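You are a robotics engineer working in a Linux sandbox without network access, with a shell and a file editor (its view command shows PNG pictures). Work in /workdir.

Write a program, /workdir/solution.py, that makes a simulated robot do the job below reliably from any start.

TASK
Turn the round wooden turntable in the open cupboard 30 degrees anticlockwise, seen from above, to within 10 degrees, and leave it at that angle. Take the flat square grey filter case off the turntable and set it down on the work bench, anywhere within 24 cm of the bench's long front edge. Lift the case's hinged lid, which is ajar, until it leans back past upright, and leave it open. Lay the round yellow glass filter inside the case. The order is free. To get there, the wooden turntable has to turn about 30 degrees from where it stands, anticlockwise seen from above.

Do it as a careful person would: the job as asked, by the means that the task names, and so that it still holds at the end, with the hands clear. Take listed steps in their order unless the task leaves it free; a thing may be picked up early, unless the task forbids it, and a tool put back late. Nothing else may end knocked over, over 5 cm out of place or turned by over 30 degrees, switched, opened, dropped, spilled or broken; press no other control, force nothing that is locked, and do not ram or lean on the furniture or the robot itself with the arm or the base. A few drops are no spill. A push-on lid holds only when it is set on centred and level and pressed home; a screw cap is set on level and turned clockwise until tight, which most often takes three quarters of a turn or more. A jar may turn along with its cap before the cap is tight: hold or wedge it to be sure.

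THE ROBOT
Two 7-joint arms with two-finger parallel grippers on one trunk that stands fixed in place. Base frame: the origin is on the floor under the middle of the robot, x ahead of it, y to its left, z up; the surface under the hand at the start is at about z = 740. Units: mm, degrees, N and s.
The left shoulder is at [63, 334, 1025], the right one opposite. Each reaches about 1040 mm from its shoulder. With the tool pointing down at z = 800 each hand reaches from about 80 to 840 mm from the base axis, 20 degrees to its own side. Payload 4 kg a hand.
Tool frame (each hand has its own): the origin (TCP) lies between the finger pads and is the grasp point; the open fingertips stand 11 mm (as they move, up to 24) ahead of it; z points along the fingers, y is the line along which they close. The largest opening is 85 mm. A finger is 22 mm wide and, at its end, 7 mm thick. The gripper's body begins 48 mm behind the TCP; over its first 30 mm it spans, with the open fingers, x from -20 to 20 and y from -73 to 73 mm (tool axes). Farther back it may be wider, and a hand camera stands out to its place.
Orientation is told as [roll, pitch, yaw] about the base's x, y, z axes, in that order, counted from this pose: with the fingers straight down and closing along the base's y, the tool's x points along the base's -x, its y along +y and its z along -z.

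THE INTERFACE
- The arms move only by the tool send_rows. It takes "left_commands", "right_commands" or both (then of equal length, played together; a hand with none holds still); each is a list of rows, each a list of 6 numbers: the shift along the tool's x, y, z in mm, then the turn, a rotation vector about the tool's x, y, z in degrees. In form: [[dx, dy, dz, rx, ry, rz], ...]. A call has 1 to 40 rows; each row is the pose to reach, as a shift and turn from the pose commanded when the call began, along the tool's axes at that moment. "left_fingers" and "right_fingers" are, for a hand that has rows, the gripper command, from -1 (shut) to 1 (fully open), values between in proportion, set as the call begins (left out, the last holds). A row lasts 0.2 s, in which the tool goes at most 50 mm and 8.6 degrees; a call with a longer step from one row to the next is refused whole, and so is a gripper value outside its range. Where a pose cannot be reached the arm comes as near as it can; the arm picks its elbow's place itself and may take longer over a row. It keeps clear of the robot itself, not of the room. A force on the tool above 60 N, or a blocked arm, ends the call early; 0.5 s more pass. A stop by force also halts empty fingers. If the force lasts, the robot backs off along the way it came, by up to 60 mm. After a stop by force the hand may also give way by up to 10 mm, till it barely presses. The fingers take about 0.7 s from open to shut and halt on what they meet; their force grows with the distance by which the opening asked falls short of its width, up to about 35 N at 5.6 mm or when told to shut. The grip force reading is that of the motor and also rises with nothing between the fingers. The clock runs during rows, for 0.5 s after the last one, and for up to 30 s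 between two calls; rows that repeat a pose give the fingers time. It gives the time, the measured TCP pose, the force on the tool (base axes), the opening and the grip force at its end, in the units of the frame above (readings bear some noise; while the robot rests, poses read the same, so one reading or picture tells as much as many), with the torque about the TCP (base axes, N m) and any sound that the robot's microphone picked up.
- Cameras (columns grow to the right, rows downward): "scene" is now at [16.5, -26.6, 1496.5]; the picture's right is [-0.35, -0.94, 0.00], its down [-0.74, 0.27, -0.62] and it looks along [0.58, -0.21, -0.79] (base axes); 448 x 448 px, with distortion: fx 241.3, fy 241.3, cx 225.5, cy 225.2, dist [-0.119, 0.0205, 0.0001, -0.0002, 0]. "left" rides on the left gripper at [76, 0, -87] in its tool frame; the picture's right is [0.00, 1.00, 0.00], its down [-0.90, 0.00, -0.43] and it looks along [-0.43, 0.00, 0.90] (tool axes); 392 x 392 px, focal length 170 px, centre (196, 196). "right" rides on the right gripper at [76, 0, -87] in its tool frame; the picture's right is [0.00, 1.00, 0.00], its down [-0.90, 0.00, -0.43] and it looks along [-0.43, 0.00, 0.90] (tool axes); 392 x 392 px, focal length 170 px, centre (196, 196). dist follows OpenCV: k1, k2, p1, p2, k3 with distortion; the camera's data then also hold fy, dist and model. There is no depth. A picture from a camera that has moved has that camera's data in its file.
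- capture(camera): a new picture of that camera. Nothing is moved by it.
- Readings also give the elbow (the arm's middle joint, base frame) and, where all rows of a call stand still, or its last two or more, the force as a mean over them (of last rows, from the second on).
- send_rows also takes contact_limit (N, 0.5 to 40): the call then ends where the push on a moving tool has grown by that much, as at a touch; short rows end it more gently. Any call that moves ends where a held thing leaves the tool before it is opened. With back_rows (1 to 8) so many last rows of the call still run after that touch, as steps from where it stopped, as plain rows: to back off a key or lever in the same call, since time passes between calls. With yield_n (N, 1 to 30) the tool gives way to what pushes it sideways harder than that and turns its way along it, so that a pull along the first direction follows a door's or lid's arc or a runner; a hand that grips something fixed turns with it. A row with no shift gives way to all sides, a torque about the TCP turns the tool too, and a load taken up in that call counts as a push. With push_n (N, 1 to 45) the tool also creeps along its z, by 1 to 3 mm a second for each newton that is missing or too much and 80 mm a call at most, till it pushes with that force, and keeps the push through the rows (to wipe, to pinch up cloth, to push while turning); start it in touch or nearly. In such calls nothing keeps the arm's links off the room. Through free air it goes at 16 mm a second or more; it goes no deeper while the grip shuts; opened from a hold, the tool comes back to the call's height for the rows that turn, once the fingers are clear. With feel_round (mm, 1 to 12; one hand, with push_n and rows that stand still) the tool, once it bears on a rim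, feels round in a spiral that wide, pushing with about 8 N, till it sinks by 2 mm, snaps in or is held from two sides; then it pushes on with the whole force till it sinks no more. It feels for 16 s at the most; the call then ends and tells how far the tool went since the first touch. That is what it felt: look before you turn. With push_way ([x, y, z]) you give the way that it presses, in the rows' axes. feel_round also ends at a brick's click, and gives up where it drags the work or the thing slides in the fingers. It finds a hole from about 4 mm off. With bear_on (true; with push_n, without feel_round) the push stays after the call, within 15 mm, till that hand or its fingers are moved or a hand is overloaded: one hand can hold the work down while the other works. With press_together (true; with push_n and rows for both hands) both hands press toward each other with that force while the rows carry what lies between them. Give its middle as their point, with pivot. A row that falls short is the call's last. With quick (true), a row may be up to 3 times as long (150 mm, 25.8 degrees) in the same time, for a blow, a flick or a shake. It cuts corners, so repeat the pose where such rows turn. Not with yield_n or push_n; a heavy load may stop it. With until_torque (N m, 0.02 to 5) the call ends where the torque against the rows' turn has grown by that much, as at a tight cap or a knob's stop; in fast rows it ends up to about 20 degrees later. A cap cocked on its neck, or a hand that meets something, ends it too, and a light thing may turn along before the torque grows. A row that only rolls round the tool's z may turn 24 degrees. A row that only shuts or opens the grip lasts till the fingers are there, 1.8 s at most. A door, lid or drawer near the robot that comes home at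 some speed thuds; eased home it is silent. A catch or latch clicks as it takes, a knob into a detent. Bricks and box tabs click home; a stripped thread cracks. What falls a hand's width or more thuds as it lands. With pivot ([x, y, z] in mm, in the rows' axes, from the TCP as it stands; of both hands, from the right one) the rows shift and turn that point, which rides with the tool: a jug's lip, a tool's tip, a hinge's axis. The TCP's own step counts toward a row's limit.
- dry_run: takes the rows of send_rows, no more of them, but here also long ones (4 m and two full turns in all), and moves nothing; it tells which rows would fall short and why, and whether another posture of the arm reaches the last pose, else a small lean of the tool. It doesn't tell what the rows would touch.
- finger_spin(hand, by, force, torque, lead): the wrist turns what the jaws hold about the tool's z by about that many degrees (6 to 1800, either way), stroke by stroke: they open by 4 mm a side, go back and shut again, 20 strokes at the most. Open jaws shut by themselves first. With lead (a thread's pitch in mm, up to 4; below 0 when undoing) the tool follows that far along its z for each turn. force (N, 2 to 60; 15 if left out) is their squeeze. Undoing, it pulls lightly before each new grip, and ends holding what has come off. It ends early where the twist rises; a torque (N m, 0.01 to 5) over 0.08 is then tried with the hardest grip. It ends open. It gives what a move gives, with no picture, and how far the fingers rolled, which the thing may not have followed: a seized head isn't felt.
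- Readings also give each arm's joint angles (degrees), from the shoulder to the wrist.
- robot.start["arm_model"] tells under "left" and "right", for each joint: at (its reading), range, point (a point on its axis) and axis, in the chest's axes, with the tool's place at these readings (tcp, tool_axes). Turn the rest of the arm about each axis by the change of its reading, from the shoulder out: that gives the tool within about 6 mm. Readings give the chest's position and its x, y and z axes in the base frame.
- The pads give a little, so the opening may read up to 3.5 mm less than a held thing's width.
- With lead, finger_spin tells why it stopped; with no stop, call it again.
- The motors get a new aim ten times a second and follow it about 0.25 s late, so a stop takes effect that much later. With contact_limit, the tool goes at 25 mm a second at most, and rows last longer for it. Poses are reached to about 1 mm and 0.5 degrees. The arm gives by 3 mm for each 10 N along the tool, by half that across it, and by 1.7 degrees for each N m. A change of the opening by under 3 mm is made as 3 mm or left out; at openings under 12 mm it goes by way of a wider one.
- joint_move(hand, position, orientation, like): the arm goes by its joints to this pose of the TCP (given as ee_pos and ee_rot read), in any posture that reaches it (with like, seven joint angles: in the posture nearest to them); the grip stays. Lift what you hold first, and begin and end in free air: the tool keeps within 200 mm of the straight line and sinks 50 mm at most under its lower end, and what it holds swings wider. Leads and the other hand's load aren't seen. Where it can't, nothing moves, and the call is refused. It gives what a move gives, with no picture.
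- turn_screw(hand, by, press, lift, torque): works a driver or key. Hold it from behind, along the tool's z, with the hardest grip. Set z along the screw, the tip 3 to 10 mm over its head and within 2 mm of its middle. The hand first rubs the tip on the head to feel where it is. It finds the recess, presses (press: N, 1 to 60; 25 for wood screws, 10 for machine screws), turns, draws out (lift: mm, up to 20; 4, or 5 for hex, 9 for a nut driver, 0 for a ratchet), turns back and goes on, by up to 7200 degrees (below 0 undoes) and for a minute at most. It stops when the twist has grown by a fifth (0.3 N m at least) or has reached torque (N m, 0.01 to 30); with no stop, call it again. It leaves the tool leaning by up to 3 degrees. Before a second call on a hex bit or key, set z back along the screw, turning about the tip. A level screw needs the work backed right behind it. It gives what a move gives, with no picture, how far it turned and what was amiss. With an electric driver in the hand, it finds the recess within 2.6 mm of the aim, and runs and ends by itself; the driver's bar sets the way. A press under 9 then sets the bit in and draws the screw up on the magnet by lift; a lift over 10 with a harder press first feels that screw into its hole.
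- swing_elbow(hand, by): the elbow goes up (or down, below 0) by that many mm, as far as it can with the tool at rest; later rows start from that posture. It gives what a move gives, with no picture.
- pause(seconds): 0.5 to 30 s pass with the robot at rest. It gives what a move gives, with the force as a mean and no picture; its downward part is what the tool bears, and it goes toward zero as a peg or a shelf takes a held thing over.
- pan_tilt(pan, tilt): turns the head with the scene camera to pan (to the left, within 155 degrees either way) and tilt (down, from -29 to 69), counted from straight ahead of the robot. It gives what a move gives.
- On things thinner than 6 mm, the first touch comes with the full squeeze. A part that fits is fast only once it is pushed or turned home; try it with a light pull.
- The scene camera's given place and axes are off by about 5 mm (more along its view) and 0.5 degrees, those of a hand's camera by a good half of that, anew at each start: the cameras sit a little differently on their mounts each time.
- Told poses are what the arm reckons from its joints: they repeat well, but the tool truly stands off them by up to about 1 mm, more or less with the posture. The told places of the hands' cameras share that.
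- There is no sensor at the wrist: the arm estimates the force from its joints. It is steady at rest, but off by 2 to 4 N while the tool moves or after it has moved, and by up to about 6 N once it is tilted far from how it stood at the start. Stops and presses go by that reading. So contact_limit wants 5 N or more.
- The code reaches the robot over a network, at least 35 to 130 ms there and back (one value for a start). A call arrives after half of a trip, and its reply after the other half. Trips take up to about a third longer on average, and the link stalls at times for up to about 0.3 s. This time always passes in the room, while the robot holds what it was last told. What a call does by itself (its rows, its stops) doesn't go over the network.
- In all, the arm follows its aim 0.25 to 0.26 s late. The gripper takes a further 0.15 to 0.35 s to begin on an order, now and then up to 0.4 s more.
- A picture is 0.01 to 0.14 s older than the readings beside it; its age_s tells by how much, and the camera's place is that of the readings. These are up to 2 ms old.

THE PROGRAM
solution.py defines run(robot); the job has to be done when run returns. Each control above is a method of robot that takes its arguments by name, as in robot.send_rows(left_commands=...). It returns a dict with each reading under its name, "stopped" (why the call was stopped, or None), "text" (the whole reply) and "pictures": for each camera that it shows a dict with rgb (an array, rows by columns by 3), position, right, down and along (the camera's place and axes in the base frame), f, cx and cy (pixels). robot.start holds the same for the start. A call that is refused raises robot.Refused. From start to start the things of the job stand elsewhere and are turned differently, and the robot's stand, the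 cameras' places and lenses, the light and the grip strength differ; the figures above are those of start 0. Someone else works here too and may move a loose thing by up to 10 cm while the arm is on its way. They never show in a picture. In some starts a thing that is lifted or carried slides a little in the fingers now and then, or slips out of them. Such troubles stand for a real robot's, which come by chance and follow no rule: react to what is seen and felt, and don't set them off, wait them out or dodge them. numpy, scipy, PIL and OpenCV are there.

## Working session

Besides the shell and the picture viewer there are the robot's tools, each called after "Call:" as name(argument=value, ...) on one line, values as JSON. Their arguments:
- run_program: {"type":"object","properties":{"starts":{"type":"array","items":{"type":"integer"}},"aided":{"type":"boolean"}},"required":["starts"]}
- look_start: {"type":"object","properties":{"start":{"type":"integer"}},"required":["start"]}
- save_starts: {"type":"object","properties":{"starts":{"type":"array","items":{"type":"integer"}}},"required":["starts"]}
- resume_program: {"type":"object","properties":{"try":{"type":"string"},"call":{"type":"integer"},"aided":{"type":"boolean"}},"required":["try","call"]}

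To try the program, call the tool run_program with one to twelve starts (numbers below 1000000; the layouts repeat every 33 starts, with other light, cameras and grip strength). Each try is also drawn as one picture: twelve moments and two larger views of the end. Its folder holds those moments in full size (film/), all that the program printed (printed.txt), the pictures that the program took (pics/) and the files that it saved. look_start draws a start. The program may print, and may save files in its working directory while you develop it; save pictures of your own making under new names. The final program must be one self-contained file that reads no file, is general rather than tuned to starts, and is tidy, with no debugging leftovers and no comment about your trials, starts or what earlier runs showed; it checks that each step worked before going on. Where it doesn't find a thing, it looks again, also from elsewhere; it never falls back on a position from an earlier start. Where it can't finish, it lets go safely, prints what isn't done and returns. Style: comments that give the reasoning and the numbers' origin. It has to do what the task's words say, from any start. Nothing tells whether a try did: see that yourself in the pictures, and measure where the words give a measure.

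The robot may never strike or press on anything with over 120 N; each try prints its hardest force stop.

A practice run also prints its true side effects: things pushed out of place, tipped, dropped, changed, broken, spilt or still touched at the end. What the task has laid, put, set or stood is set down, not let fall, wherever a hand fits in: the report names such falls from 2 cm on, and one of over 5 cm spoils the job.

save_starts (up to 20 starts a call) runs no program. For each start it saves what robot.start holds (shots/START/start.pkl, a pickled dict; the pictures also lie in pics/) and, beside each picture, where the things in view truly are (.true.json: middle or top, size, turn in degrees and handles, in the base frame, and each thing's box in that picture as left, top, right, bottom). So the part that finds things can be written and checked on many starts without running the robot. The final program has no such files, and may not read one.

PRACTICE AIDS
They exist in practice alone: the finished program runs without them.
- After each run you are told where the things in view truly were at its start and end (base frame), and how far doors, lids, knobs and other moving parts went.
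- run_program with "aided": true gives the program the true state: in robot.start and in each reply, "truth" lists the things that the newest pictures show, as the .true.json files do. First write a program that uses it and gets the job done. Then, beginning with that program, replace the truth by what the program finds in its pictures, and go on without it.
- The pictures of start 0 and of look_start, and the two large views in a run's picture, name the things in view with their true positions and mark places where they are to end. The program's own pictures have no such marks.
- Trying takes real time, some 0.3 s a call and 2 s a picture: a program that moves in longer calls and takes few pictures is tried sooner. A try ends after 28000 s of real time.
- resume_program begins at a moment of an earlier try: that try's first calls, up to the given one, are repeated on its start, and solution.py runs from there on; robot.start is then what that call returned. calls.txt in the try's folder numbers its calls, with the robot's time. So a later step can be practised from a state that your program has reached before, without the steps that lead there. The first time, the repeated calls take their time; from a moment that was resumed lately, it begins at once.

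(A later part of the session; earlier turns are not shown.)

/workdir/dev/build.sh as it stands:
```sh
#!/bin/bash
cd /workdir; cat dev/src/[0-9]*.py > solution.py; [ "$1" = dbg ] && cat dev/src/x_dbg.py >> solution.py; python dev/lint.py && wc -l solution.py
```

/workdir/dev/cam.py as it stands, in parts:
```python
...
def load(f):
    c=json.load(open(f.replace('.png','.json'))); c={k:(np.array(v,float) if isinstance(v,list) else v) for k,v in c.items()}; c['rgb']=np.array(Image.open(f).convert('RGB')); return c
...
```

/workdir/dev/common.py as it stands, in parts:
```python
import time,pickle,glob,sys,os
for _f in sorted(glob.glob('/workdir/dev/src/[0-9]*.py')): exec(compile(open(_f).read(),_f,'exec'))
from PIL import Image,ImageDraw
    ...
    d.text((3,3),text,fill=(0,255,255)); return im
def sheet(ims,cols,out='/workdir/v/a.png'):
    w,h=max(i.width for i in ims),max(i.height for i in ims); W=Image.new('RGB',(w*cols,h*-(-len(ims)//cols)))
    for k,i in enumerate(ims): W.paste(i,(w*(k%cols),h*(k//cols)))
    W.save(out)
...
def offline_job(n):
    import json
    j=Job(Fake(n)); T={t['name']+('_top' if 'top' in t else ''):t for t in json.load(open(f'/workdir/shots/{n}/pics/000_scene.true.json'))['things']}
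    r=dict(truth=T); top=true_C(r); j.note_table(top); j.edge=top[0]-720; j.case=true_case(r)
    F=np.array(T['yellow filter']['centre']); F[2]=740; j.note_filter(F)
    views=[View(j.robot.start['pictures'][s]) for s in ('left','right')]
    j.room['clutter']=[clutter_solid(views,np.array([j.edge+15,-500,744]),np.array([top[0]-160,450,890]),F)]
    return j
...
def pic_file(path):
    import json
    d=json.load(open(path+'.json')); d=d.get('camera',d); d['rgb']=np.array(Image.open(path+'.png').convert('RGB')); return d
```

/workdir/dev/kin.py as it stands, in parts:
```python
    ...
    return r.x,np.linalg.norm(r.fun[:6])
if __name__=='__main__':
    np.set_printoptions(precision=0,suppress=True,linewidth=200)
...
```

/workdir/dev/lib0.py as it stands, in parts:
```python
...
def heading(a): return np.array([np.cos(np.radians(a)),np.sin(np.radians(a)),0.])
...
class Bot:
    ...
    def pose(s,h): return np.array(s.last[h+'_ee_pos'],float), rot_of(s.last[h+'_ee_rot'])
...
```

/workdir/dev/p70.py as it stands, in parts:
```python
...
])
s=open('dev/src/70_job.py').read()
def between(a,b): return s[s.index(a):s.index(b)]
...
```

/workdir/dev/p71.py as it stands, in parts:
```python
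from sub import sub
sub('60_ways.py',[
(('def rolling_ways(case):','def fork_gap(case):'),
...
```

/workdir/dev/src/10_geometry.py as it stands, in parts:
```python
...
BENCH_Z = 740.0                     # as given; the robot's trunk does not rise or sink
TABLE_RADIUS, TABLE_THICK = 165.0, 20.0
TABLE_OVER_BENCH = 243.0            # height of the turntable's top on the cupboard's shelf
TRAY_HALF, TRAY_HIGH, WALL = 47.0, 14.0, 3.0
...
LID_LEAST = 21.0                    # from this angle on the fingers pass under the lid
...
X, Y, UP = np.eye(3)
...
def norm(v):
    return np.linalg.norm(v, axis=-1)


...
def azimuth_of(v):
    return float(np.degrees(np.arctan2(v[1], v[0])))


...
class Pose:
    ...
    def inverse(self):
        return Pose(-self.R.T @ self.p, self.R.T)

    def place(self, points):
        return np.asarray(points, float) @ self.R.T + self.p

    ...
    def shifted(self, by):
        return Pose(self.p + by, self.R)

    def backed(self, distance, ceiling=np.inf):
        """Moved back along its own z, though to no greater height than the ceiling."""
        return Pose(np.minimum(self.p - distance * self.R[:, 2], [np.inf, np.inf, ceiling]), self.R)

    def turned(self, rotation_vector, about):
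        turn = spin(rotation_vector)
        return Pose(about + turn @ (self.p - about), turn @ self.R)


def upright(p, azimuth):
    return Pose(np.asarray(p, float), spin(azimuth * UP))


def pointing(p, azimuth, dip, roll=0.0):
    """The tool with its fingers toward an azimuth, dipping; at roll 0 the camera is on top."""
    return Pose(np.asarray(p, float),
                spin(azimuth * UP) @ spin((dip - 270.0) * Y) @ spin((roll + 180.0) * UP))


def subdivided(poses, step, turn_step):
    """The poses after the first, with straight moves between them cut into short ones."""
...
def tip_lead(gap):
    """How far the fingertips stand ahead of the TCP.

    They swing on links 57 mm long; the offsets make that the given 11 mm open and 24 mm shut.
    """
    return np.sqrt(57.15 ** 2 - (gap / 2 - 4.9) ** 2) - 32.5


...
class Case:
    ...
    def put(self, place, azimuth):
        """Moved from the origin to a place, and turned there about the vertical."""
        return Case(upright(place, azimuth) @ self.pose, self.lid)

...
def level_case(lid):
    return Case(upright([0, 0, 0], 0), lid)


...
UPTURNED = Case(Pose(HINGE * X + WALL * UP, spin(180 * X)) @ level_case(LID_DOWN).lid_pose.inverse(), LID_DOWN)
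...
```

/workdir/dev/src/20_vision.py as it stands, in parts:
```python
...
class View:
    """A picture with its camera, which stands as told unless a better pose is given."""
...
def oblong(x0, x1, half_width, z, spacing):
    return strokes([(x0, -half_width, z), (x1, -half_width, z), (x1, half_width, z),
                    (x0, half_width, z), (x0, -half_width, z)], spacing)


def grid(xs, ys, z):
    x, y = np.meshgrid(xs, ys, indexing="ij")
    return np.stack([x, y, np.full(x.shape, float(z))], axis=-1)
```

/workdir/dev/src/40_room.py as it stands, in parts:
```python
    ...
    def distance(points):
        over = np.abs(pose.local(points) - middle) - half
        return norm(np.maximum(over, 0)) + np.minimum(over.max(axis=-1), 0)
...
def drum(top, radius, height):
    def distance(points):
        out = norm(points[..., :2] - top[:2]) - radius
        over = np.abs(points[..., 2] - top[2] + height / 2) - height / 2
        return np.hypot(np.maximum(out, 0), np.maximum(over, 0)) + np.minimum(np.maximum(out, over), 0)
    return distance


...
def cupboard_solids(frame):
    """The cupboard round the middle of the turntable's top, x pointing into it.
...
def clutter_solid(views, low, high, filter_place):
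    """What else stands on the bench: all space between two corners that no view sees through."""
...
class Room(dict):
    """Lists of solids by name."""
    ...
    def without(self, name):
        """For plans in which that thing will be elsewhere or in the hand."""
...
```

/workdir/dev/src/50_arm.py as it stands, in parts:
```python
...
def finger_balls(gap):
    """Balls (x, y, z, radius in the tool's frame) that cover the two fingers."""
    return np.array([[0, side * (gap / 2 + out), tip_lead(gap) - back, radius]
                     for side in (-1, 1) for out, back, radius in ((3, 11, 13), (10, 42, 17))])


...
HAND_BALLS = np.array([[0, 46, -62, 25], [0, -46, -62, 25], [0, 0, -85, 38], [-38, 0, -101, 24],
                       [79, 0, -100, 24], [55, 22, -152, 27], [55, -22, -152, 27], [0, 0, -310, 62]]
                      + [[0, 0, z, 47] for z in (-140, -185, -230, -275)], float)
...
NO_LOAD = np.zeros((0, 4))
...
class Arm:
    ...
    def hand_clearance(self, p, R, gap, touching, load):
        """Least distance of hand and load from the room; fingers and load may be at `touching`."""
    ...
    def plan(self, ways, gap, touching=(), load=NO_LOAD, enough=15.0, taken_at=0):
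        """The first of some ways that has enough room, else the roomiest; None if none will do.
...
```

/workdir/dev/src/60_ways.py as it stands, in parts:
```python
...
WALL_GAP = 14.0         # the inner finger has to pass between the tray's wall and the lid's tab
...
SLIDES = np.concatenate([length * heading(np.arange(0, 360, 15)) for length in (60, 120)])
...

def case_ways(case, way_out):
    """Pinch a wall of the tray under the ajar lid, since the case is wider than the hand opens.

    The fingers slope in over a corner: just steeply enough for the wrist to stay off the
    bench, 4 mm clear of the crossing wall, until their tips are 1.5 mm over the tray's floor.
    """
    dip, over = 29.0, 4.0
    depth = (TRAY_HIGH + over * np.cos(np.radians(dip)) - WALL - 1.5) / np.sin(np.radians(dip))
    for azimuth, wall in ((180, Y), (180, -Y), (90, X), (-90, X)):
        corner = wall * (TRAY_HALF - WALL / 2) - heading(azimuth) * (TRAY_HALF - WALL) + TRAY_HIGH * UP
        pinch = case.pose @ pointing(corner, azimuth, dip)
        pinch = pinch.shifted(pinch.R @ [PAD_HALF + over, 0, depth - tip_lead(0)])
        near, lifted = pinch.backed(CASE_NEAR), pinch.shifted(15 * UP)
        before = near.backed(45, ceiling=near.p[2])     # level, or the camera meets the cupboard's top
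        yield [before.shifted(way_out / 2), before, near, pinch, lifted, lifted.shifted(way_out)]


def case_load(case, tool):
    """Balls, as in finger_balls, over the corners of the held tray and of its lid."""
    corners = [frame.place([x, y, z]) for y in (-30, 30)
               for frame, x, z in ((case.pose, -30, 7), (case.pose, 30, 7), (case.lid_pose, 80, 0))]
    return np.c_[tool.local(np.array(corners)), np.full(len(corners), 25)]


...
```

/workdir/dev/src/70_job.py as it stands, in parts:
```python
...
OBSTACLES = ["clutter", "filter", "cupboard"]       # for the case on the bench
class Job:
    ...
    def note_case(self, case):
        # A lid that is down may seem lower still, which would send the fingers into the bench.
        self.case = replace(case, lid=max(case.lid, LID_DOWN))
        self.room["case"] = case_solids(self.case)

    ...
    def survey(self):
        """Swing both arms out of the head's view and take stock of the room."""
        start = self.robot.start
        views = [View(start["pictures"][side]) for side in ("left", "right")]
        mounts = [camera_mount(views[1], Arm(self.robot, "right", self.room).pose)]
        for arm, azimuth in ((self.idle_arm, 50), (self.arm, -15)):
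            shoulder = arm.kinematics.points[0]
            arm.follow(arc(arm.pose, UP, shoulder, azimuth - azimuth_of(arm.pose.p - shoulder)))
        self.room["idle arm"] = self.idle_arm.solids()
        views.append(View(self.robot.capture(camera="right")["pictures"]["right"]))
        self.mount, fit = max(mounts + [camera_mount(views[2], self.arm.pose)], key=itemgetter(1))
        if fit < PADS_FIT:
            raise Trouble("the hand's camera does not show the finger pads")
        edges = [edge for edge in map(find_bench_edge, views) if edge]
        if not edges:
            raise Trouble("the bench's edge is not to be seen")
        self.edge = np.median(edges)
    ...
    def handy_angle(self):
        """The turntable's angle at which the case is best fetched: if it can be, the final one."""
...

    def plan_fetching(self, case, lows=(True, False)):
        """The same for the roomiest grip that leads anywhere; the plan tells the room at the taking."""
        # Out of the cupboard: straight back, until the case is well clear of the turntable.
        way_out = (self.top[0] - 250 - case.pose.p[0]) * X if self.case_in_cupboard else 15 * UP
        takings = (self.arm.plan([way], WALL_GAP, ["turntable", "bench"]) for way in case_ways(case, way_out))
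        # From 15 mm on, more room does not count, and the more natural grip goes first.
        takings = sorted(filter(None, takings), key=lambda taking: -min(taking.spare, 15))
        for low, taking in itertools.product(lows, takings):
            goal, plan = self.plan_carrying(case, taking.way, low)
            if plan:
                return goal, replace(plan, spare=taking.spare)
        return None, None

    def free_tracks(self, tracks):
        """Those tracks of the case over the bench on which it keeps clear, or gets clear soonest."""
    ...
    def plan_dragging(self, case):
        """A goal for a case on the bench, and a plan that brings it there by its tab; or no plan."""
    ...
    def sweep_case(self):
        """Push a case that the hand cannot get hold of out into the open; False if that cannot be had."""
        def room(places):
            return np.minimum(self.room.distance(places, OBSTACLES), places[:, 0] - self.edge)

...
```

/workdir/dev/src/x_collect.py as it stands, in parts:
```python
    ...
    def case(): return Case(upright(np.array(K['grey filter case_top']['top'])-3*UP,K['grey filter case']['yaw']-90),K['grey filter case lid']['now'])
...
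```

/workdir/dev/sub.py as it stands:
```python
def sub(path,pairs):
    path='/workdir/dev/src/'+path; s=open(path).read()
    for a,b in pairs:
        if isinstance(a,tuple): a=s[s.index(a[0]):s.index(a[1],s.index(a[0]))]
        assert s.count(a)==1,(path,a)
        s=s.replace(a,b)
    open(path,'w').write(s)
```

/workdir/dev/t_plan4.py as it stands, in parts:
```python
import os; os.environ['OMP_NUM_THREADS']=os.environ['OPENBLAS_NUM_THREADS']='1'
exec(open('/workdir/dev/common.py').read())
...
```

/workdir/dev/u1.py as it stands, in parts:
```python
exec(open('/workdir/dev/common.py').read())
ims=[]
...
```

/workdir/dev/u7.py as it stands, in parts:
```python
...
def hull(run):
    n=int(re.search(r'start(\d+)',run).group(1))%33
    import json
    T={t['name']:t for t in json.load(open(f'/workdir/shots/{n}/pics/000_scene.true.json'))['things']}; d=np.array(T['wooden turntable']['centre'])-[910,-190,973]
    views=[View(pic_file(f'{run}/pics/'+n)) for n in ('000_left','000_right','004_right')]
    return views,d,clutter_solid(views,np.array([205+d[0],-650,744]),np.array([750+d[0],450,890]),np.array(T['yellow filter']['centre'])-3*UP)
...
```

```bash
cd /workdir; cat > dev/n1.py <<'E'
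exec(open('/workdir/dev/common.py').read())
import matplotlib; matplotlib.use('Agg'); import matplotlib.pyplot as plt
j=offline_job(367); P='/workdir/runs/093_start367/pics/'
V=lambda n:View(pic_file(P+n))
views=[V('000_left'),V('000_right'),V('004_right')]
low,high=np.array([j.edge+15,-650,744]),np.array([j.top[0]-160,450,890])
fig,ax=plt.subplots(1,3,figsize=(18,7))
g=grid(np.arange(260,900,4.),np.arange(-600,300,4.),0)
for a,vs in zip(ax,(views,views+[V('054_right'),V('061_right'),V('066_right')],views+[V('006_scene')])):
    s=clutter_solid(vs,low,high,j.filter)
    H=sum((s(g+z*UP)<0)*8 for z in range(744,890,8))+1.0*(j.room.distance(g+760*UP,['cupboard'])<0)*150
    a.imshow(H[::-1,::-1],extent=[300,-600,260,900]); c=level_case(25).put([761,-64,740],5); o=c.pose.place(oblong(-47,47,47,7,8)[:,0]); a.plot(o[:,1],o[:,0],'r.')
plt.tight_layout(); plt.savefig('/workdir/v/a.png',dpi=75)
E
python dev/n1.py
```

```text
Traceback (most recent call last):
  File "/workdir/dev/n1.py", line 2, in <module>
    import matplotlib; matplotlib.use('Agg'); import matplotlib.pyplot as plt
    ^^^^^^^^^^^^^^^^^
ModuleNotFoundError: No module named 'matplotlib'
```

View /workdir/v/a.png

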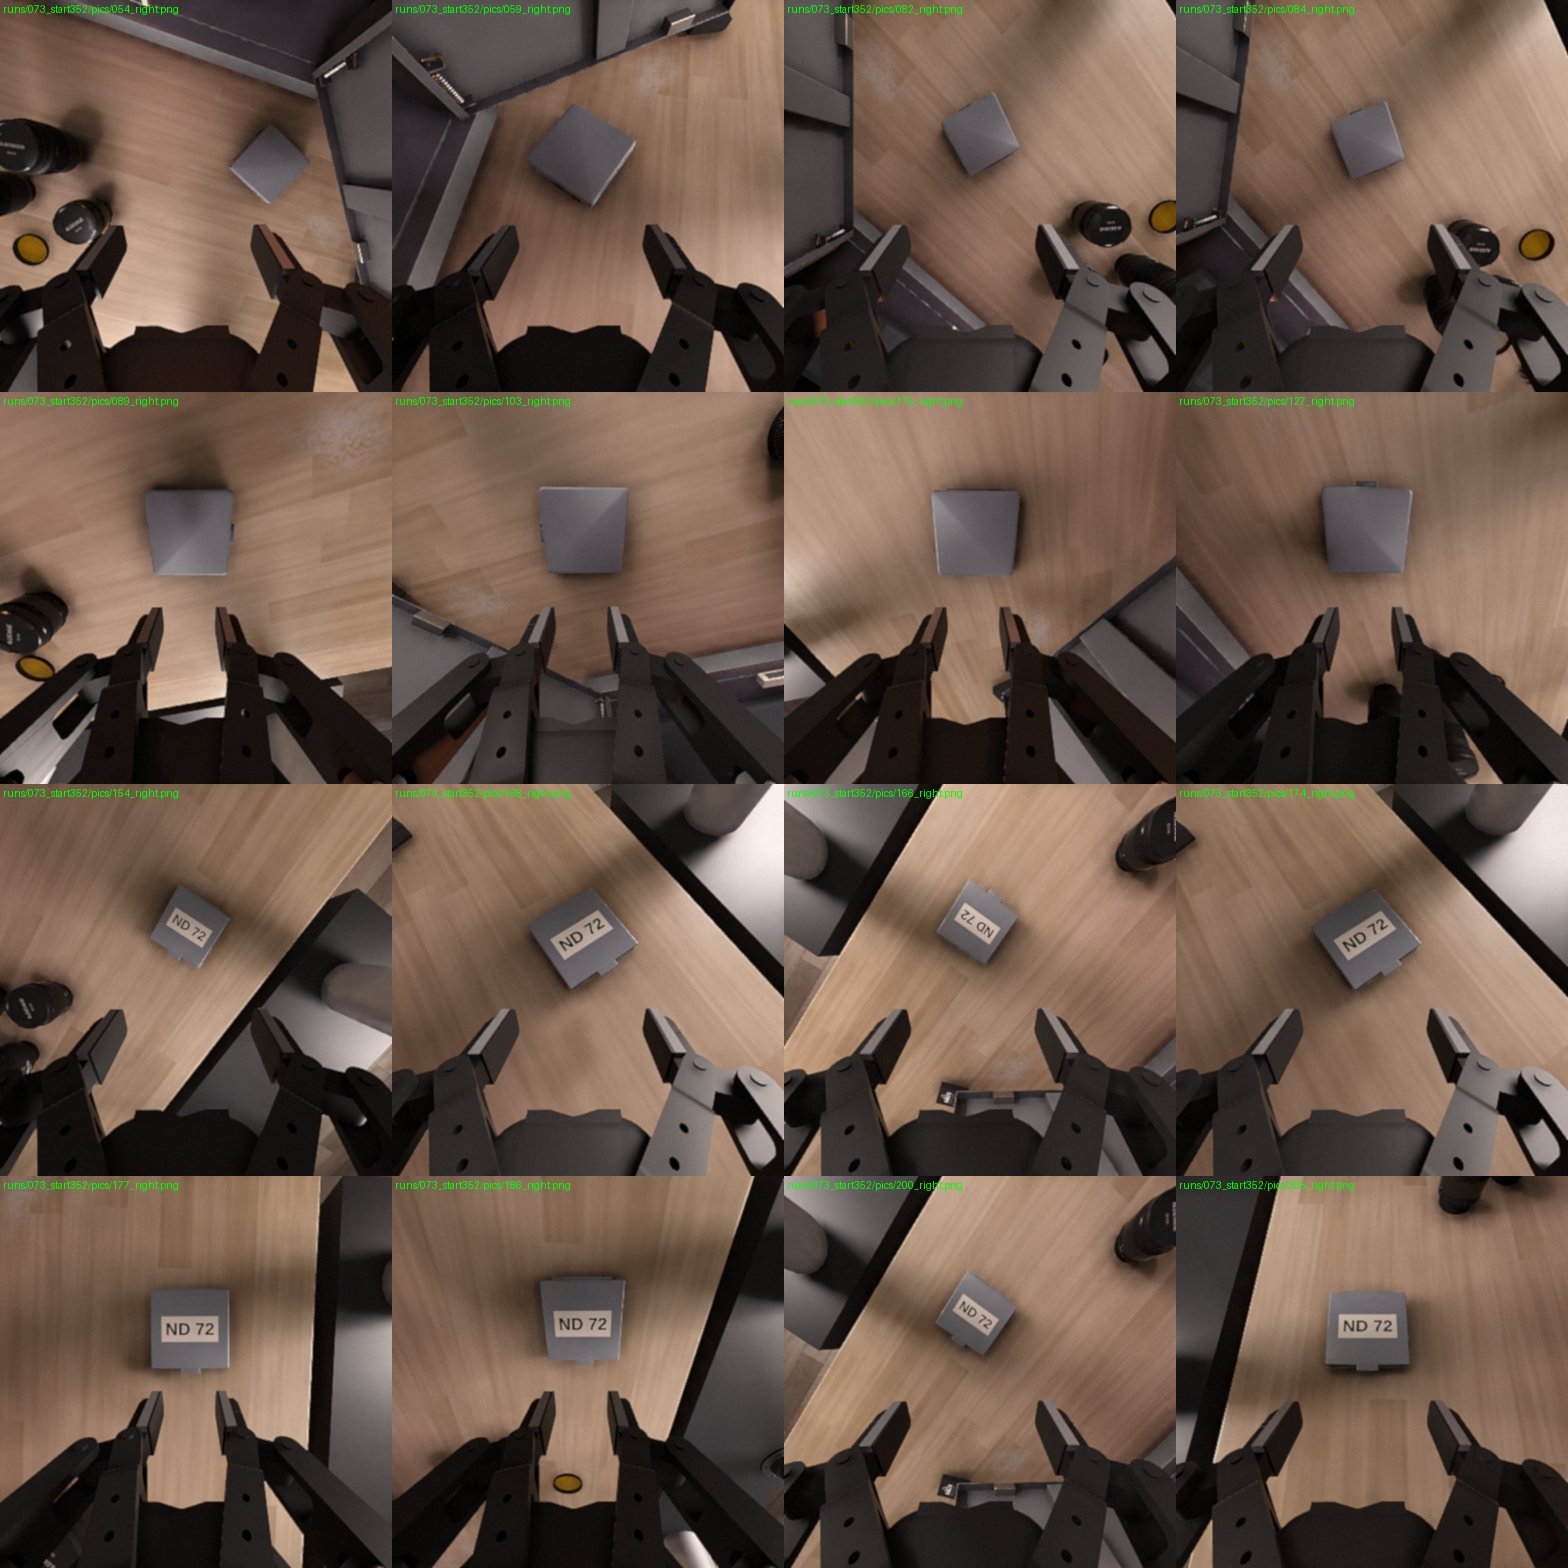

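```bash
cd /workdir; cat > dev/n1.py <<'E'
exec(open('/workdir/dev/common.py').read())
j=offline_job(367); P='/workdir/runs/093_start367/pics/'
V=lambda n:View(pic_file(P+n))
views=[V('000_left'),V('000_right'),V('004_right')]
low,high=np.array([j.edge+15,-650,744]),np.array([j.top[0]-160,450,890])
g=grid(np.arange(900,260,-2.),np.arange(300,-600,-2.),0); ims=[]
for vs in (views,views+[V('054_right'),V('061_right'),V('066_right')]):
    s=clutter_solid(vs,low,high,j.filter)
    H=sum((s(g+z*UP)<0)*8 for z in range(744,890,8))+1.0*(j.room.distance(g+760*UP,['cupboard'])<0)*150
    im=Image.fromarray(cv2.applyColorMap(np.clip(H*1.6,0,255).astype(np.uint8),cv2.COLORMAP_VIRIDIS)[...,::-1].copy()); d=ImageDraw.Draw(im)
    c=level_case(25).put([761,-64,740],5)
    for x,y,_ in c.pose.place(oblong(-47,47,47,7,8)[:,0]): d.point(((300-y)/2,(900-x)/2),fill='red')
    for x,y,r in ((532,18,38),(530,-120,36),(622,-50,37)): d.ellipse([(300-y-r)/2,(900-x-r)/2,(300-y+r)/2,(900-x+r)/2],outline='white')
    ims.append(im.resize((675,480)))
sheet(ims,2,'/workdir/v/b.png')
E
python dev/n1.py
```

```text
(no output)
```

View /workdir/v/b.png

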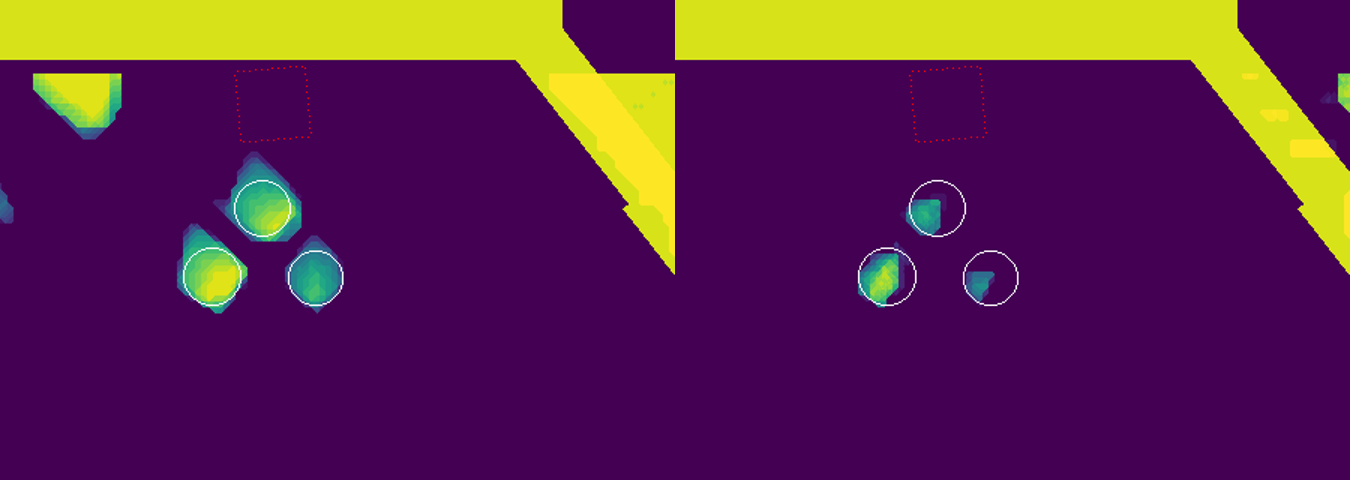

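```bash
cd /workdir; cat > dev/n2.py <<'E'
import os; os.environ['OMP_NUM_THREADS']=os.environ['OPENBLAS_NUM_THREADS']='1'
exec(open('/workdir/dev/common.py').read())
j=offline_job(367); P='/workdir/runs/093_start367/pics/'
V=lambda n:View(pic_file(P+n))
j.room['clutter']=[clutter_solid([V('000_left'),V('000_right'),V('004_right')],np.array([j.edge+15,-650,744]),np.array([j.top[0]-160,450,890]),j.filter)]
c=level_case(25).put([761,-64,740],5); j.note_case(c); a=j.arm
room=lambda p:np.minimum(j.room.distance(p,OBSTACLES),p[:,0]-j.edge)
gain=room(c.pose.p+SLIDES)-room(c.pose.p[None])
print([(round(azimuth_of(s)),round(norm(s)),round(g)) for s,g in zip(SLIDES,gain) if g>-5])
print('free',[(round(azimuth_of(e.p-c.pose.p)),round(norm(e.p-c.pose.p))) for _,e in j.free_tracks([c.pose,c.pose.shifted(SLIDES[k])] for k in np.argsort(-gain) if gain[k]>-5)])
for az in (-90,-105,-120):
  for off in (0,15,30):
    along=heading(az); side=np.cross(UP,along); side*=-np.sign(side[0]); res=[]
    for run_up,dip,azm,roll in itertools.product((33,21),(75,62,48,38),range(-90,91,30),(0,180,90,-90)):
        s=c.pose.p+off*side
        first,last=(pointing([x,y,747],azm,dip,roll).backed(tip_lead(0)) for x,y,_ in (s-(47+run_up)*along,s+(120-58)*along))
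        w=[first.backed(75),first,last,last.backed(75)]
        h=min(a.hand_clearance(np.array([p.p for p in w[:2]]),np.array([p.R for p in w[:2]]),0,['bench'],NO_LOAD).min(),
              a.hand_clearance(np.array([p.p for p in w]),np.array([p.R for p in w]),0,['bench','case','filter'],NO_LOAD).min())
        if h>0:
            p=a.plan([w],0,['bench','case','filter']); res.append((run_up,dip,azm,roll,round(h),p and round(p.spare)))
    print(az,off,len(res),[r for r in res if r[-1] is not None][:10])
E
time python dev/n2.py
```

```text
[(90, 60, 0), (-135, 60, 0), (-120, 60, 15), (-105, 60, 16), (-90, 60, 0), (90, 120, 0), (105, 120, 26), (120, 120, 3), (-135, 120, 5), (-120, 120, 33), (-105, 120, 31), (-90, 120, 0)]
free [(-105, 120), (-105, 60)]
-90 0 1 []
-90 15 5 []
-90 30 10 []
-105 0 0 []
-105 15 0 []
-105 30 0 []
-120 0 0 []
-120 15 0 []
-120 30 0 []
real	0m3.939s
user	0m3.810s
sys	0m0.076s
```

```bash
cd /workdir; cat > dev/n3.py <<'E'
exec(open('/workdir/dev/n2.py').read().split("for az in")[0])
L=j.idle_arm
for az in (-90,-100):
  for off in (0,20,35):
    along=heading(az); side=np.cross(UP,along); side*=-np.sign(side[0]); res=[]
    for run_up,dip,azm,roll in itertools.product((21,),(88,75,62,48,38),range(-90,91,15),(0,180,90,-90)):
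        s=c.pose.p+off*side
        first,last=(pointing([x,y,747],azm,dip,roll).backed(tip_lead(0)) for x,y,_ in (s-(47+run_up)*along,s+(90-58)*along))
        w=[first.backed(75),first,last,last.backed(75)]
        h=min(a.hand_clearance(np.array([p.p for p in w[:2]]),np.array([p.R for p in w[:2]]),0,['bench'],NO_LOAD).min(),
              a.hand_clearance(np.array([p.p for p in w]),np.array([p.R for p in w]),0,['bench','case','filter'],NO_LOAD).min())
        if h>0:
            p=a.plan([w],0,['bench','case','filter']); q=L.plan([w],0,['bench','case','filter']); res.append((dip,azm,roll,round(h),p and round(p.spare),q and round(q.spare)))
    print(az,off,len(res),res)
# which ball is tight
for dip,azm,roll in ((62,0,0),(62,0,180),(62,0,90),(48,0,90),(55,15,90),(55,-15,90),(62,-30,90)):
    p=pointing([761,4,747],azm,dip,roll).backed(tip_lead(0)); B=np.r_[finger_balls(0),HAND_BALLS]
    print(dip,azm,roll,{n:(int((d:=j.room.distance(p.place(B[:,:3]),[n])-B[:,3]).argmin()),round(d.min())) for n in ('cupboard','clutter','case','turntable')})
E
time python dev/n3.py
```

```text
[(90, 60, 0), (-135, 60, 0), (-120, 60, 15), (-105, 60, 16), (-90, 60, 0), (90, 120, 0), (105, 120, 26), (120, 120, 3), (-135, 120, 5), (-120, 120, 33), (-105, 120, 31), (-90, 120, 0)]
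free [(-105, 120), (-105, 60)]
-90 0 0 []
-90 20 1 [(75, -60, 180, 2, None, None)]
-90 35 4 [(88, -45, 180, 2, None, None), (88, 45, -90, 2, None, None), (75, -60, 180, 7, None, None), (75, 60, 180, 2, None, None)]
-100 0 0 []
-100 20 0 []
-100 35 0 []
62 0 0 {'cupboard': (8, -21), 'clutter': (7, 11), 'case': (3, -1), 'turntable': (8, 129)}
62 0 180 {'cupboard': (7, 15), 'clutter': (8, -14), 'case': (1, -1), 'turntable': (7, 158)}
62 0 90 {'cupboard': (5, -11), 'clutter': (4, 4), 'case': (1, 7), 'turntable': (10, 136)}
48 0 90 {'cupboard': (5, 13), 'clutter': (9, -23), 'case': (3, 7), 'turntable': (10, 172)}
55 15 90 {'cupboard': (5, 0), 'clutter': (4, -16), 'case': (3, 0), 'turntable': (10, 129)}
55 -15 90 {'cupboard': (5, 0), 'clutter': (8, -4), 'case': (0, 9), 'turntable': (5, 166)}
62 -30 90 {'cupboard': (5, -11), 'clutter': (8, 5), 'case': (0, 10), 'turntable': (5, 158)}
real	0m2.392s
user	0m2.343s
sys	0m0.052s
```

```bash
cd /workdir; cat > dev/t_map.py <<'E'
"""Which landing places (relative to the turntable) the planners can recover from."""
import os; os.environ['OMP_NUM_THREADS']=os.environ['OPENBLAS_NUM_THREADS']='1'
exec(open('/workdir/dev/common.py').read())
from multiprocessing import Pool
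def job(n,shots):
    j=offline_job(n); j.top=j.top
    vs=[View(j.robot.start['pictures'][s]) for s in ('left','right')]+[View(pic_file(shots+'/004_right'))]
    j.room['clutter']=[clutter_solid(vs,np.array([j.edge+15,-650,744]),np.array([j.top[0]-160,450,890]),j.filter)]
    return j
JOBS=[job(367,'/workdir/runs/093_start367/pics'),job(360,'/workdir/runs/093_start360/pics'),job(365,'/workdir/runs/093_start365/pics'),job(366,'/workdir/runs/093_start366/pics')]
rg=np.random.default_rng(2); C=[]
while len(C)<240:
    k=len(C)%4; top=JOBS[k].top*[1,1,0]
    true=Room(a=[drum(top+[x,y,840.],r,100) for x,y,r in ((-428,258,38),(-430,120,36),(-338,190,37))]+cupboard_solids(upright(JOBS[k].top,0)))
    c=(UPTURNED if rg.random()<.3 else level_case(rg.choice([2.8,10,15,18,25,25,35,60]))).put(top+[rg.uniform(-400,-185),rg.uniform(-260,240),740],rg.uniform(-180,180))
    if true.distance(c.pose.place(oblong(-47,53,47,7,8)[:,0])).min()>1 and true.distance(c.pose.p[None])>40: C.append((k,c))
def one(i):
    k,c=C[i]; j=JOBS[k]; j.note_case(c); t=time.time(); j.arm.travel=lambda p:None; j.arm.feel=j.arm.withdraw=lambda *a,**k:None; s=''; ok=False
    for _ in range(4):
        with j.room.without('case'):
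            if j.plan_dragging(j.case)[1]: s+='drag'; ok=True; break
        if j.sweep_case(): s+='sweep '; continue
        with j.room.without('case'):
            if j.case.lid>LID_LEAST and j.plan_fetching(j.case)[1]: s+='fetch'; ok=True
        break
    r=(i,k,*(c.pose.p-j.top)[:2].round(),round(c.facing),'U' if c.upturned else float(c.lid),s,ok,round(time.time()-t))
    print(r,flush=True); return r
if __name__=='__main__':
    with Pool(2) as p: L=p.map(one,[int(a) for a in sys.argv[2:]] or range(len(C)),1)
    pickle.dump(L,open(sys.argv[1],'wb')); print('failed',sum(not r[7] for r in L),'of',len(L))
E
echo ready
```

```text
ready
```

Call:
save_starts(starts=[360,365,366])

```text
shots/360: start.pkl, pics/000_scene.true.json, pics/000_right.true.json, pics/000_left.true.json
shots/365: start.pkl, pics/000_scene.true.json, pics/000_right.true.json, pics/000_left.true.json
shots/366: start.pkl, pics/000_scene.true.json, pics/000_right.true.json, pics/000_left.true.json
```

```bash
cd /workdir; nohup python dev/t_map.py v/map1.pkl > v/map1.txt 2>&1 &
sleep 240; wc -l /workdir/v/map1.txt; tail -5 /workdir/v/map1.txt | sed 's/np.float64//g'
```

```text
159 /workdir/v/map1.txt
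(155, 3, (-194.0), (-59.0), -177, 25.0, 'drag', True, 1)
(144, 0, (-307.0), (-100.0), 130, 'U', 'drag', True, 34)
(156, 0, (-334.0), (-108.0), 148, 'U', 'drag', True, 16)
(158, 2, (-243.0), (98.0), 24, 35.0, 'drag', True, 1)
(159, 3, (-347.0), (-172.0), -39, 'U', 'sweep drag', True, 1)
```

```bash
cd /workdir; while pgrep -f t_map.py >/dev/null; do sleep 5; done; tail -1 v/map1.txt; cat > dev/t_show.py <<'E'
import pickle,sys,numpy as np
L=pickle.load(open(sys.argv[1],'rb'))
print('rows: x rel; columns: y rel; failed/all')
ys=range(240,-260,-50); print('      ',*[f'{y-25:6d}' for y in ys])
for x in range(-185,-400,-43):
    print(f'{x-21:6d}',*[(lambda s:f'{sum(not r[7] for r in s):3d}/{len(s):<2d}')([r for r in L if x-43<=r[2]<x and y-50<=r[3]<y]) for y in ys])
for r in sorted(L,key=lambda r:-r[3]):
    if not r[7]: print(r[0],'job',r[1],int(r[2]),int(r[3]),'f',r[4],r[5],r[6],end=' | ')
E
python dev/t_show.py v/map1.pkl
```

```text
failed 21 of 240
rows: x rel; columns: y rel; failed/all
          215    165    115     65     15    -35    -85   -135   -185   -235
  -206   4/4    4/4    2/4    0/14   0/5    0/9    1/5    0/0    0/0    0/0 
  -249   4/4    2/3    1/3    0/9    0/6    0/6    0/7    0/4    0/2    0/0 
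  -292   0/0    0/0    2/4    0/9    0/7    0/7    0/12   0/9    0/4    0/0 
  -335   0/0    0/0    0/0    1/9    0/9    0/6    0/7    0/4    0/10   0/1 
  -378   0/0    0/0    0/0    0/1    0/4    0/12   0/9    0/8    0/12   0/7 
198 job 2 -227 234 f -179 35.0  | 141 job 1 -263 232 f 120 15.0  | 166 job 2 -249 231 f -70 U  | 149 job 1 -191 222 f -92 35.0  | 24 job 0 -221 221 f -175 U  | 157 job 1 -237 209 f 77 10.0 sweep  | 124 job 0 -218 200 f -179 15.0 sweep  | 25 job 1 -244 194 f -83 25.0  | 67 job 3 -208 188 f -116 U  | 146 job 2 -225 185 f -73 U  | 88 job 0 -218 171 f 145 18.0  | 39 job 3 -233 159 f -54 15.0  | 183 job 3 -210 153 f 143 U  | 76 job 0 -229 145 f 49 U  | 15 job 3 -214 137 f -161 2.8  | 81 job 1 -198 116 f 77 35.0  | 83 job 3 -249 116 f -104 U  | 226 job 2 -272 114 f 121 U  | 64 job 0 -309 94 f 83 15.0  | 70 job 2 -338 86 f 170 35.0  | 41 job 1 -207 -109 f 160 U  | 
```

```bash
cd /workdir; cp -r dev/src dev/src_093; cat > dev/t_out.py <<'E'
import os,sys; os.environ['OMP_NUM_THREADS']=os.environ['OPENBLAS_NUM_THREADS']='1'
exec(open('/workdir/dev/common.py').read().replace('dev/src/',sys.argv[1]+'/'))
from multiprocessing import Pool
def one(n):
    j=offline_job(n); t=time.time(); j.room['idle arm']=[]
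    a=j.handy_angle(); c=replace(j.case,pose=j.case.pose.turned(a*UP,j.top)); g,p=j.plan_fetching(c)
    if not p: return f'{n} {a} NONE'
    grasp=c.pose.inverse()@p.way[3]; T=np.array([(w@grasp.inverse()).p for w in subdivided(p.way[4:-2],10,90)])
    rel=T-j.top; high=(T[:,2]>BENCH_Z+100)&(norm(rel[:,:2])>TABLE_RADIUS)
    full=j.arm.plan([p.way],WALL_GAP,['turntable','bench'],case_load(c,p.way[3]),taken_at=3)
    return f'{n:2d} a{a:.0f} sp{p.spare:.0f}/{full and round(full.spare)} goal{g.pose.p[:2].round()} f{g.facing:.0f} high {10*high.sum()} mm at y {rel[high,1].min():.0f}..{rel[high,1].max():.0f} len {10*len(T)} {time.time()-t:.0f}s'
if __name__=='__main__':
    with Pool(2) as p: print('\n'.join(p.map(one,range(33),1)))
E
cat > dev/p76.py <<'E'
from sub import sub
sub('60_ways.py',[
("def case_ways(case, way_out):","def case_ways(case, across, way_out):"),
("""        yield [before.shifted(way_out / 2), before, near, pinch, lifted, lifted.shifted(way_out)]""",
"""        yield [before.shifted(way_out / 2), before, near, pinch,
               lifted, lifted.shifted(across), lifted.shifted(across + way_out)]"""),
])
sub('70_job.py',[
("""        # Out of the cupboard: straight back, until the case is well clear of the turntable.
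        way_out = (self.top[0] - 250 - case.pose.p[0]) * X if self.case_in_cupboard else 15 * UP
        takings = (self.arm.plan([way], WALL_GAP, ["turntable", "bench"]) for way in case_ways(case, way_out))
""","""        # The case leaves the cupboard over the open bench, midway between the lenses and the door, since
        # no hand gets at one that falls behind the lenses. It goes straight back till well clear of the rim.
        to_mouth = self.top + [-250, -35, 0] - case.pose.p
        across, way_out = (to_mouth * Y, to_mouth * X) if self.case_in_cupboard else (0 * Y, 15 * UP)
        takings = (self.arm.plan([way], WALL_GAP, ["turntable", "bench"])
                   for way in case_ways(case, across, way_out))
"""),
])
E
cd dev; python p76.py; cd ..; time python dev/t_out.py dev/src_093 > v/out_old.txt; time python dev/t_out.py dev/src > v/out_new.txt; paste -d'|' <(cut -c1-80 v/out_old.txt) <(cut -c4- v/out_new.txt) | sed 's/goal//g; s/ mm at//g'
```

```text
 0 a30 sp47/15 [ 357. -260.] f90 high 290 y -12..53 len 740 2s|a30 sp32/15 [ 357. -260.] f90 high 260 y -36..-35 len 790 2s
 1 a30 sp52/15 [ 407. -260.] f90 high 290 y -10..53 len 760 2s|a30 sp42/15 [ 407. -260.] f90 high 260 y -35..-34 len 810 2s
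 2 a30 sp52/15 [ 357. -260.] f90 high 290 y -14..53 len 740 2s|a30 sp40/15 [ 357. -260.] f90 high 260 y -38..-35 len 790 2s
 3 a30 sp52/15 [ 407. -260.] f90 high 290 y -12..53 len 740 2s|a30 sp47/15 [ 407. -260.] f90 high 260 y -36..-35 len 790 2s
 4 a30 sp52/15 [ 407. -260.] f90 high 290 y -10..53 len 760 2s|a30 sp42/15 [ 407. -260.] f90 high 260 y -35..-34 len 810 2s
 5 a30 sp48/15 [ 357. -260.] f90 high 290 y -12..53 len 740 2s|a30 sp32/15 [ 357. -260.] f90 high 260 y -36..-35 len 790 2s
 6 a30 sp48/15 [ 357. -260.] f90 high 290 y -12..53 len 740 2s|a30 sp31/15 [ 357. -260.] f90 high 260 y -36..-35 len 790 2s
 7 a30 sp37/12 [ 357. -260.] f90 high 290 y -10..53 len 760 2s|a30 sp26/11 [ 357. -260.] f90 high 260 y -35..-34 len 810 2s
 8 a30 sp48/15 [ 357. -260.] f90 high 290 y -12..53 len 740 2s|a30 sp31/15 [ 357. -260.] f90 high 260 y -36..-35 len 790 2s
 9 a30 sp52/15 [ 357. -260.] f90 high 290 y -14..53 len 740 1s|a30 sp40/15 [ 357. -260.] f90 high 260 y -38..-35 len 790 2s
10 a30 sp52/15 [ 357. -260.] f90 high 290 y -14..53 len 740 1s|a30 sp39/15 [ 357. -260.] f90 high 260 y -38..-35 len 790 2s
11 a30 sp37/12 [ 357. -260.] f90 high 290 y -10..53 len 760 2s|a30 sp26/11 [ 357. -260.] f90 high 260 y -35..-34 len 810 2s
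12 a30 sp52/15 [ 407. -260.] f90 high 290 y -10..53 len 760 2s|a30 sp42/15 [ 407. -260.] f90 high 260 y -35..-34 len 810 2s
13 a30 sp48/15 [ 357. -260.] f90 high 290 y -12..53 len 740 2s|a30 sp31/15 [ 357. -260.] f90 high 260 y -36..-35 len 790 2s
14 a30 sp42/15 [ 340. -140.] f-150 high 300 y -38..32 len 640 45s|a30 sp42/15 [ 340. -140.] f-150 high 290 y -76..-35 len 790 84s
15 a30 sp29/15 [ 340. -140.] f-150 high 290 y -23..35 len 710 15s|a30 sp29/13 [ 340. -500.] f150 high 290 y -105..-35 len 860 23s
16 a-45 sp15/10 [ 340. -530.] f150 high 350 y 2..110 len 900 78s|30.0 NONE
17 a30 sp37/12 [ 357. -260.] f90 high 290 y -10..53 len 760 2s|a30 sp26/11 [ 357. -260.] f90 high 260 y -35..-34 len 810 2s
18 a30 sp52/15 [ 357. -260.] f90 high 290 y -14..53 len 740 2s|a30 sp39/15 [ 357. -260.] f90 high 260 y -38..-35 len 790 2s
19 a30 sp52/15 [ 357. -260.] f90 high 290 y -14..53 len 740 2s|a30 sp40/15 [ 357. -260.] f90 high 260 y -38..-35 len 790 2s
20 a30 sp47/15 [ 357. -260.] f90 high 290 y -12..53 len 740 2s|a30 sp32/15 [ 357. -260.] f90 high 260 y -36..-35 len 790 2s
21 a30 sp52/15 [ 396. -260.] f105 high 290 y -12..53 len 770 3s|a30 sp48/15 [ 407. -260.] f90 high 260 y -36..-35 len 790 2s
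22 a30 sp52/15 [ 357. -260.] f90 high 290 y -14..53 len 740 2s|a30 sp40/15 [ 357. -260.] f90 high 260 y -38..-35 len 790 2s
23 a0 sp22/15 [ 340. -500.] f150 high 270 y 55..68 len 890 52s|a-15 sp22/15 [ 340. -530.] f150 high 250 y -45..-35 len 970 47s
24 a30 sp52/15 [ 396. -260.] f105 high 290 y -12..53 len 770 4s|a30 sp48/14 [ 407. -260.] f90 high 260 y -36..-35 len 790 2s
25 a30 sp38/12 [ 357. -260.] f90 high 290 y -10..53 len 760 2s|a30 sp26/11 [ 357. -260.] f90 high 260 y -35..-34 len 810 2s
26 a30 sp52/15 [ 407. -260.] f90 high 290 y -12..53 len 740 2s|a30 sp47/15 [ 407. -260.] f90 high 260 y -36..-35 len 790 2s
27 a30 sp52/15 [ 407. -260.] f90 high 290 y -14..53 len 740 2s|a30 sp51/15 [ 407. -260.] f90 high 260 y -38..-35 len 790 2s
28 a30 sp47/15 [ 357. -260.] f90 high 290 y -12..53 len 740 2s|a30 sp32/15 [ 357. -260.] f90 high 260 y -36..-35 len 790 2s
29 a30 sp37/12 [ 357. -260.] f90 high 290 y -10..53 len 760 2s|a30 sp26/11 [ 357. -260.] f90 high 260 y -35..-34 len 810 2s
30 a30 sp47/15 [ 357. -260.] f90 high 290 y -12..53 len 740 2s|a30 sp32/15 [ 357. -260.] f90 high 260 y -36..-35 len 790 2s
31 a30 sp31/15 [ 388. -260.] f135 high 270 y -49..28 len 730 9s|a30 sp31/15 [ 396. -260.] f105 high 270 y -109..-35 len 860 7s
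32 a30 sp35/15 [ 340. -140.] f-150 high 280 y -26..30 len 740 20s|a30 sp35/15 [ 340. -140.] f-150 high 290 y -93..-35 len 930 18s
real	2m24.285s
user	4m31.271s
sys	0m0.263s

real	3m20.616s
user	6m30.166s
sys	0m0.281s
```

```bash
cd /workdir; cat > dev/p77.py <<'E'
from sub import sub
sub('70_job.py',[
(("    def plan_fetching(","        # From 15 mm on, more room"),
'''    def exits(self, case):
        """Pairs of shifts that take a lifted case into free air, the safest first.

        Should it slip off the turntable's rim, no hand gets at it behind the lenses. So it leaves
        midway between them and the door, if the arm has room, and goes on till well clear of the rim.
        """
        if not self.case_in_cupboard:
            return [(0 * Y, 15 * UP)]
        to_mouth = self.top + [-250, -35, 0] - case.pose.p
        return [(to_mouth * Y, to_mouth * X), (0 * Y, to_mouth * X)]

    def plan_fetching(self, case, lows=(True, False)):
        """A goal and a plan for the roomiest grip that leads anywhere; the plan tells the room at the taking."""
        takings = (self.arm.plan([way], WALL_GAP, ["turntable", "bench"])
                   for across, way_out in self.exits(case) for way in case_ways(case, across, way_out))
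'''),
])
E
cd dev; python p77.py; cd ..; sed -i 's/p.map(one,range(33),1)/p.map(one,[int(a) for a in sys.argv[2:]] or range(33),1)/' dev/t_out.py; time python dev/t_out.py dev/src 0 12 14 15 16 23 31 32; dev/build.sh; awk '{ if (length>m) m=length } END {print m}' solution.py
```

```text
 0 a30 sp32/15 goal[ 357. -260.] f90 high 260 mm at y -36..-35 len 790 2s
12 a30 sp42/15 goal[ 396. -260.] f105 high 260 mm at y -35..-34 len 820 3s
14 a30 sp42/15 goal[ 340. -140.] f-150 high 290 mm at y -76..-35 len 790 82s
15 a30 sp29/13 goal[ 340. -500.] f150 high 290 mm at y -105..-35 len 860 17s
16 a-45 sp15/10 goal[ 340. -530.] f150 high 300 mm at y 92..110 len 990 75s
23 a0 sp22/15 goal[ 340. -500.] f150 high 270 mm at y 55..68 len 900 47s
31 a30 sp31/15 goal[ 396. -260.] f105 high 270 mm at y -109..-35 len 860 8s
32 a30 sp35/15 goal[ 340. -140.] f-150 high 290 mm at y -93..-35 len 930 16s
ATTR? pop
ATTR? get
1803 solution.py
116
real	2m12.095s
user	4m9.217s
sys	0m0.175s
```

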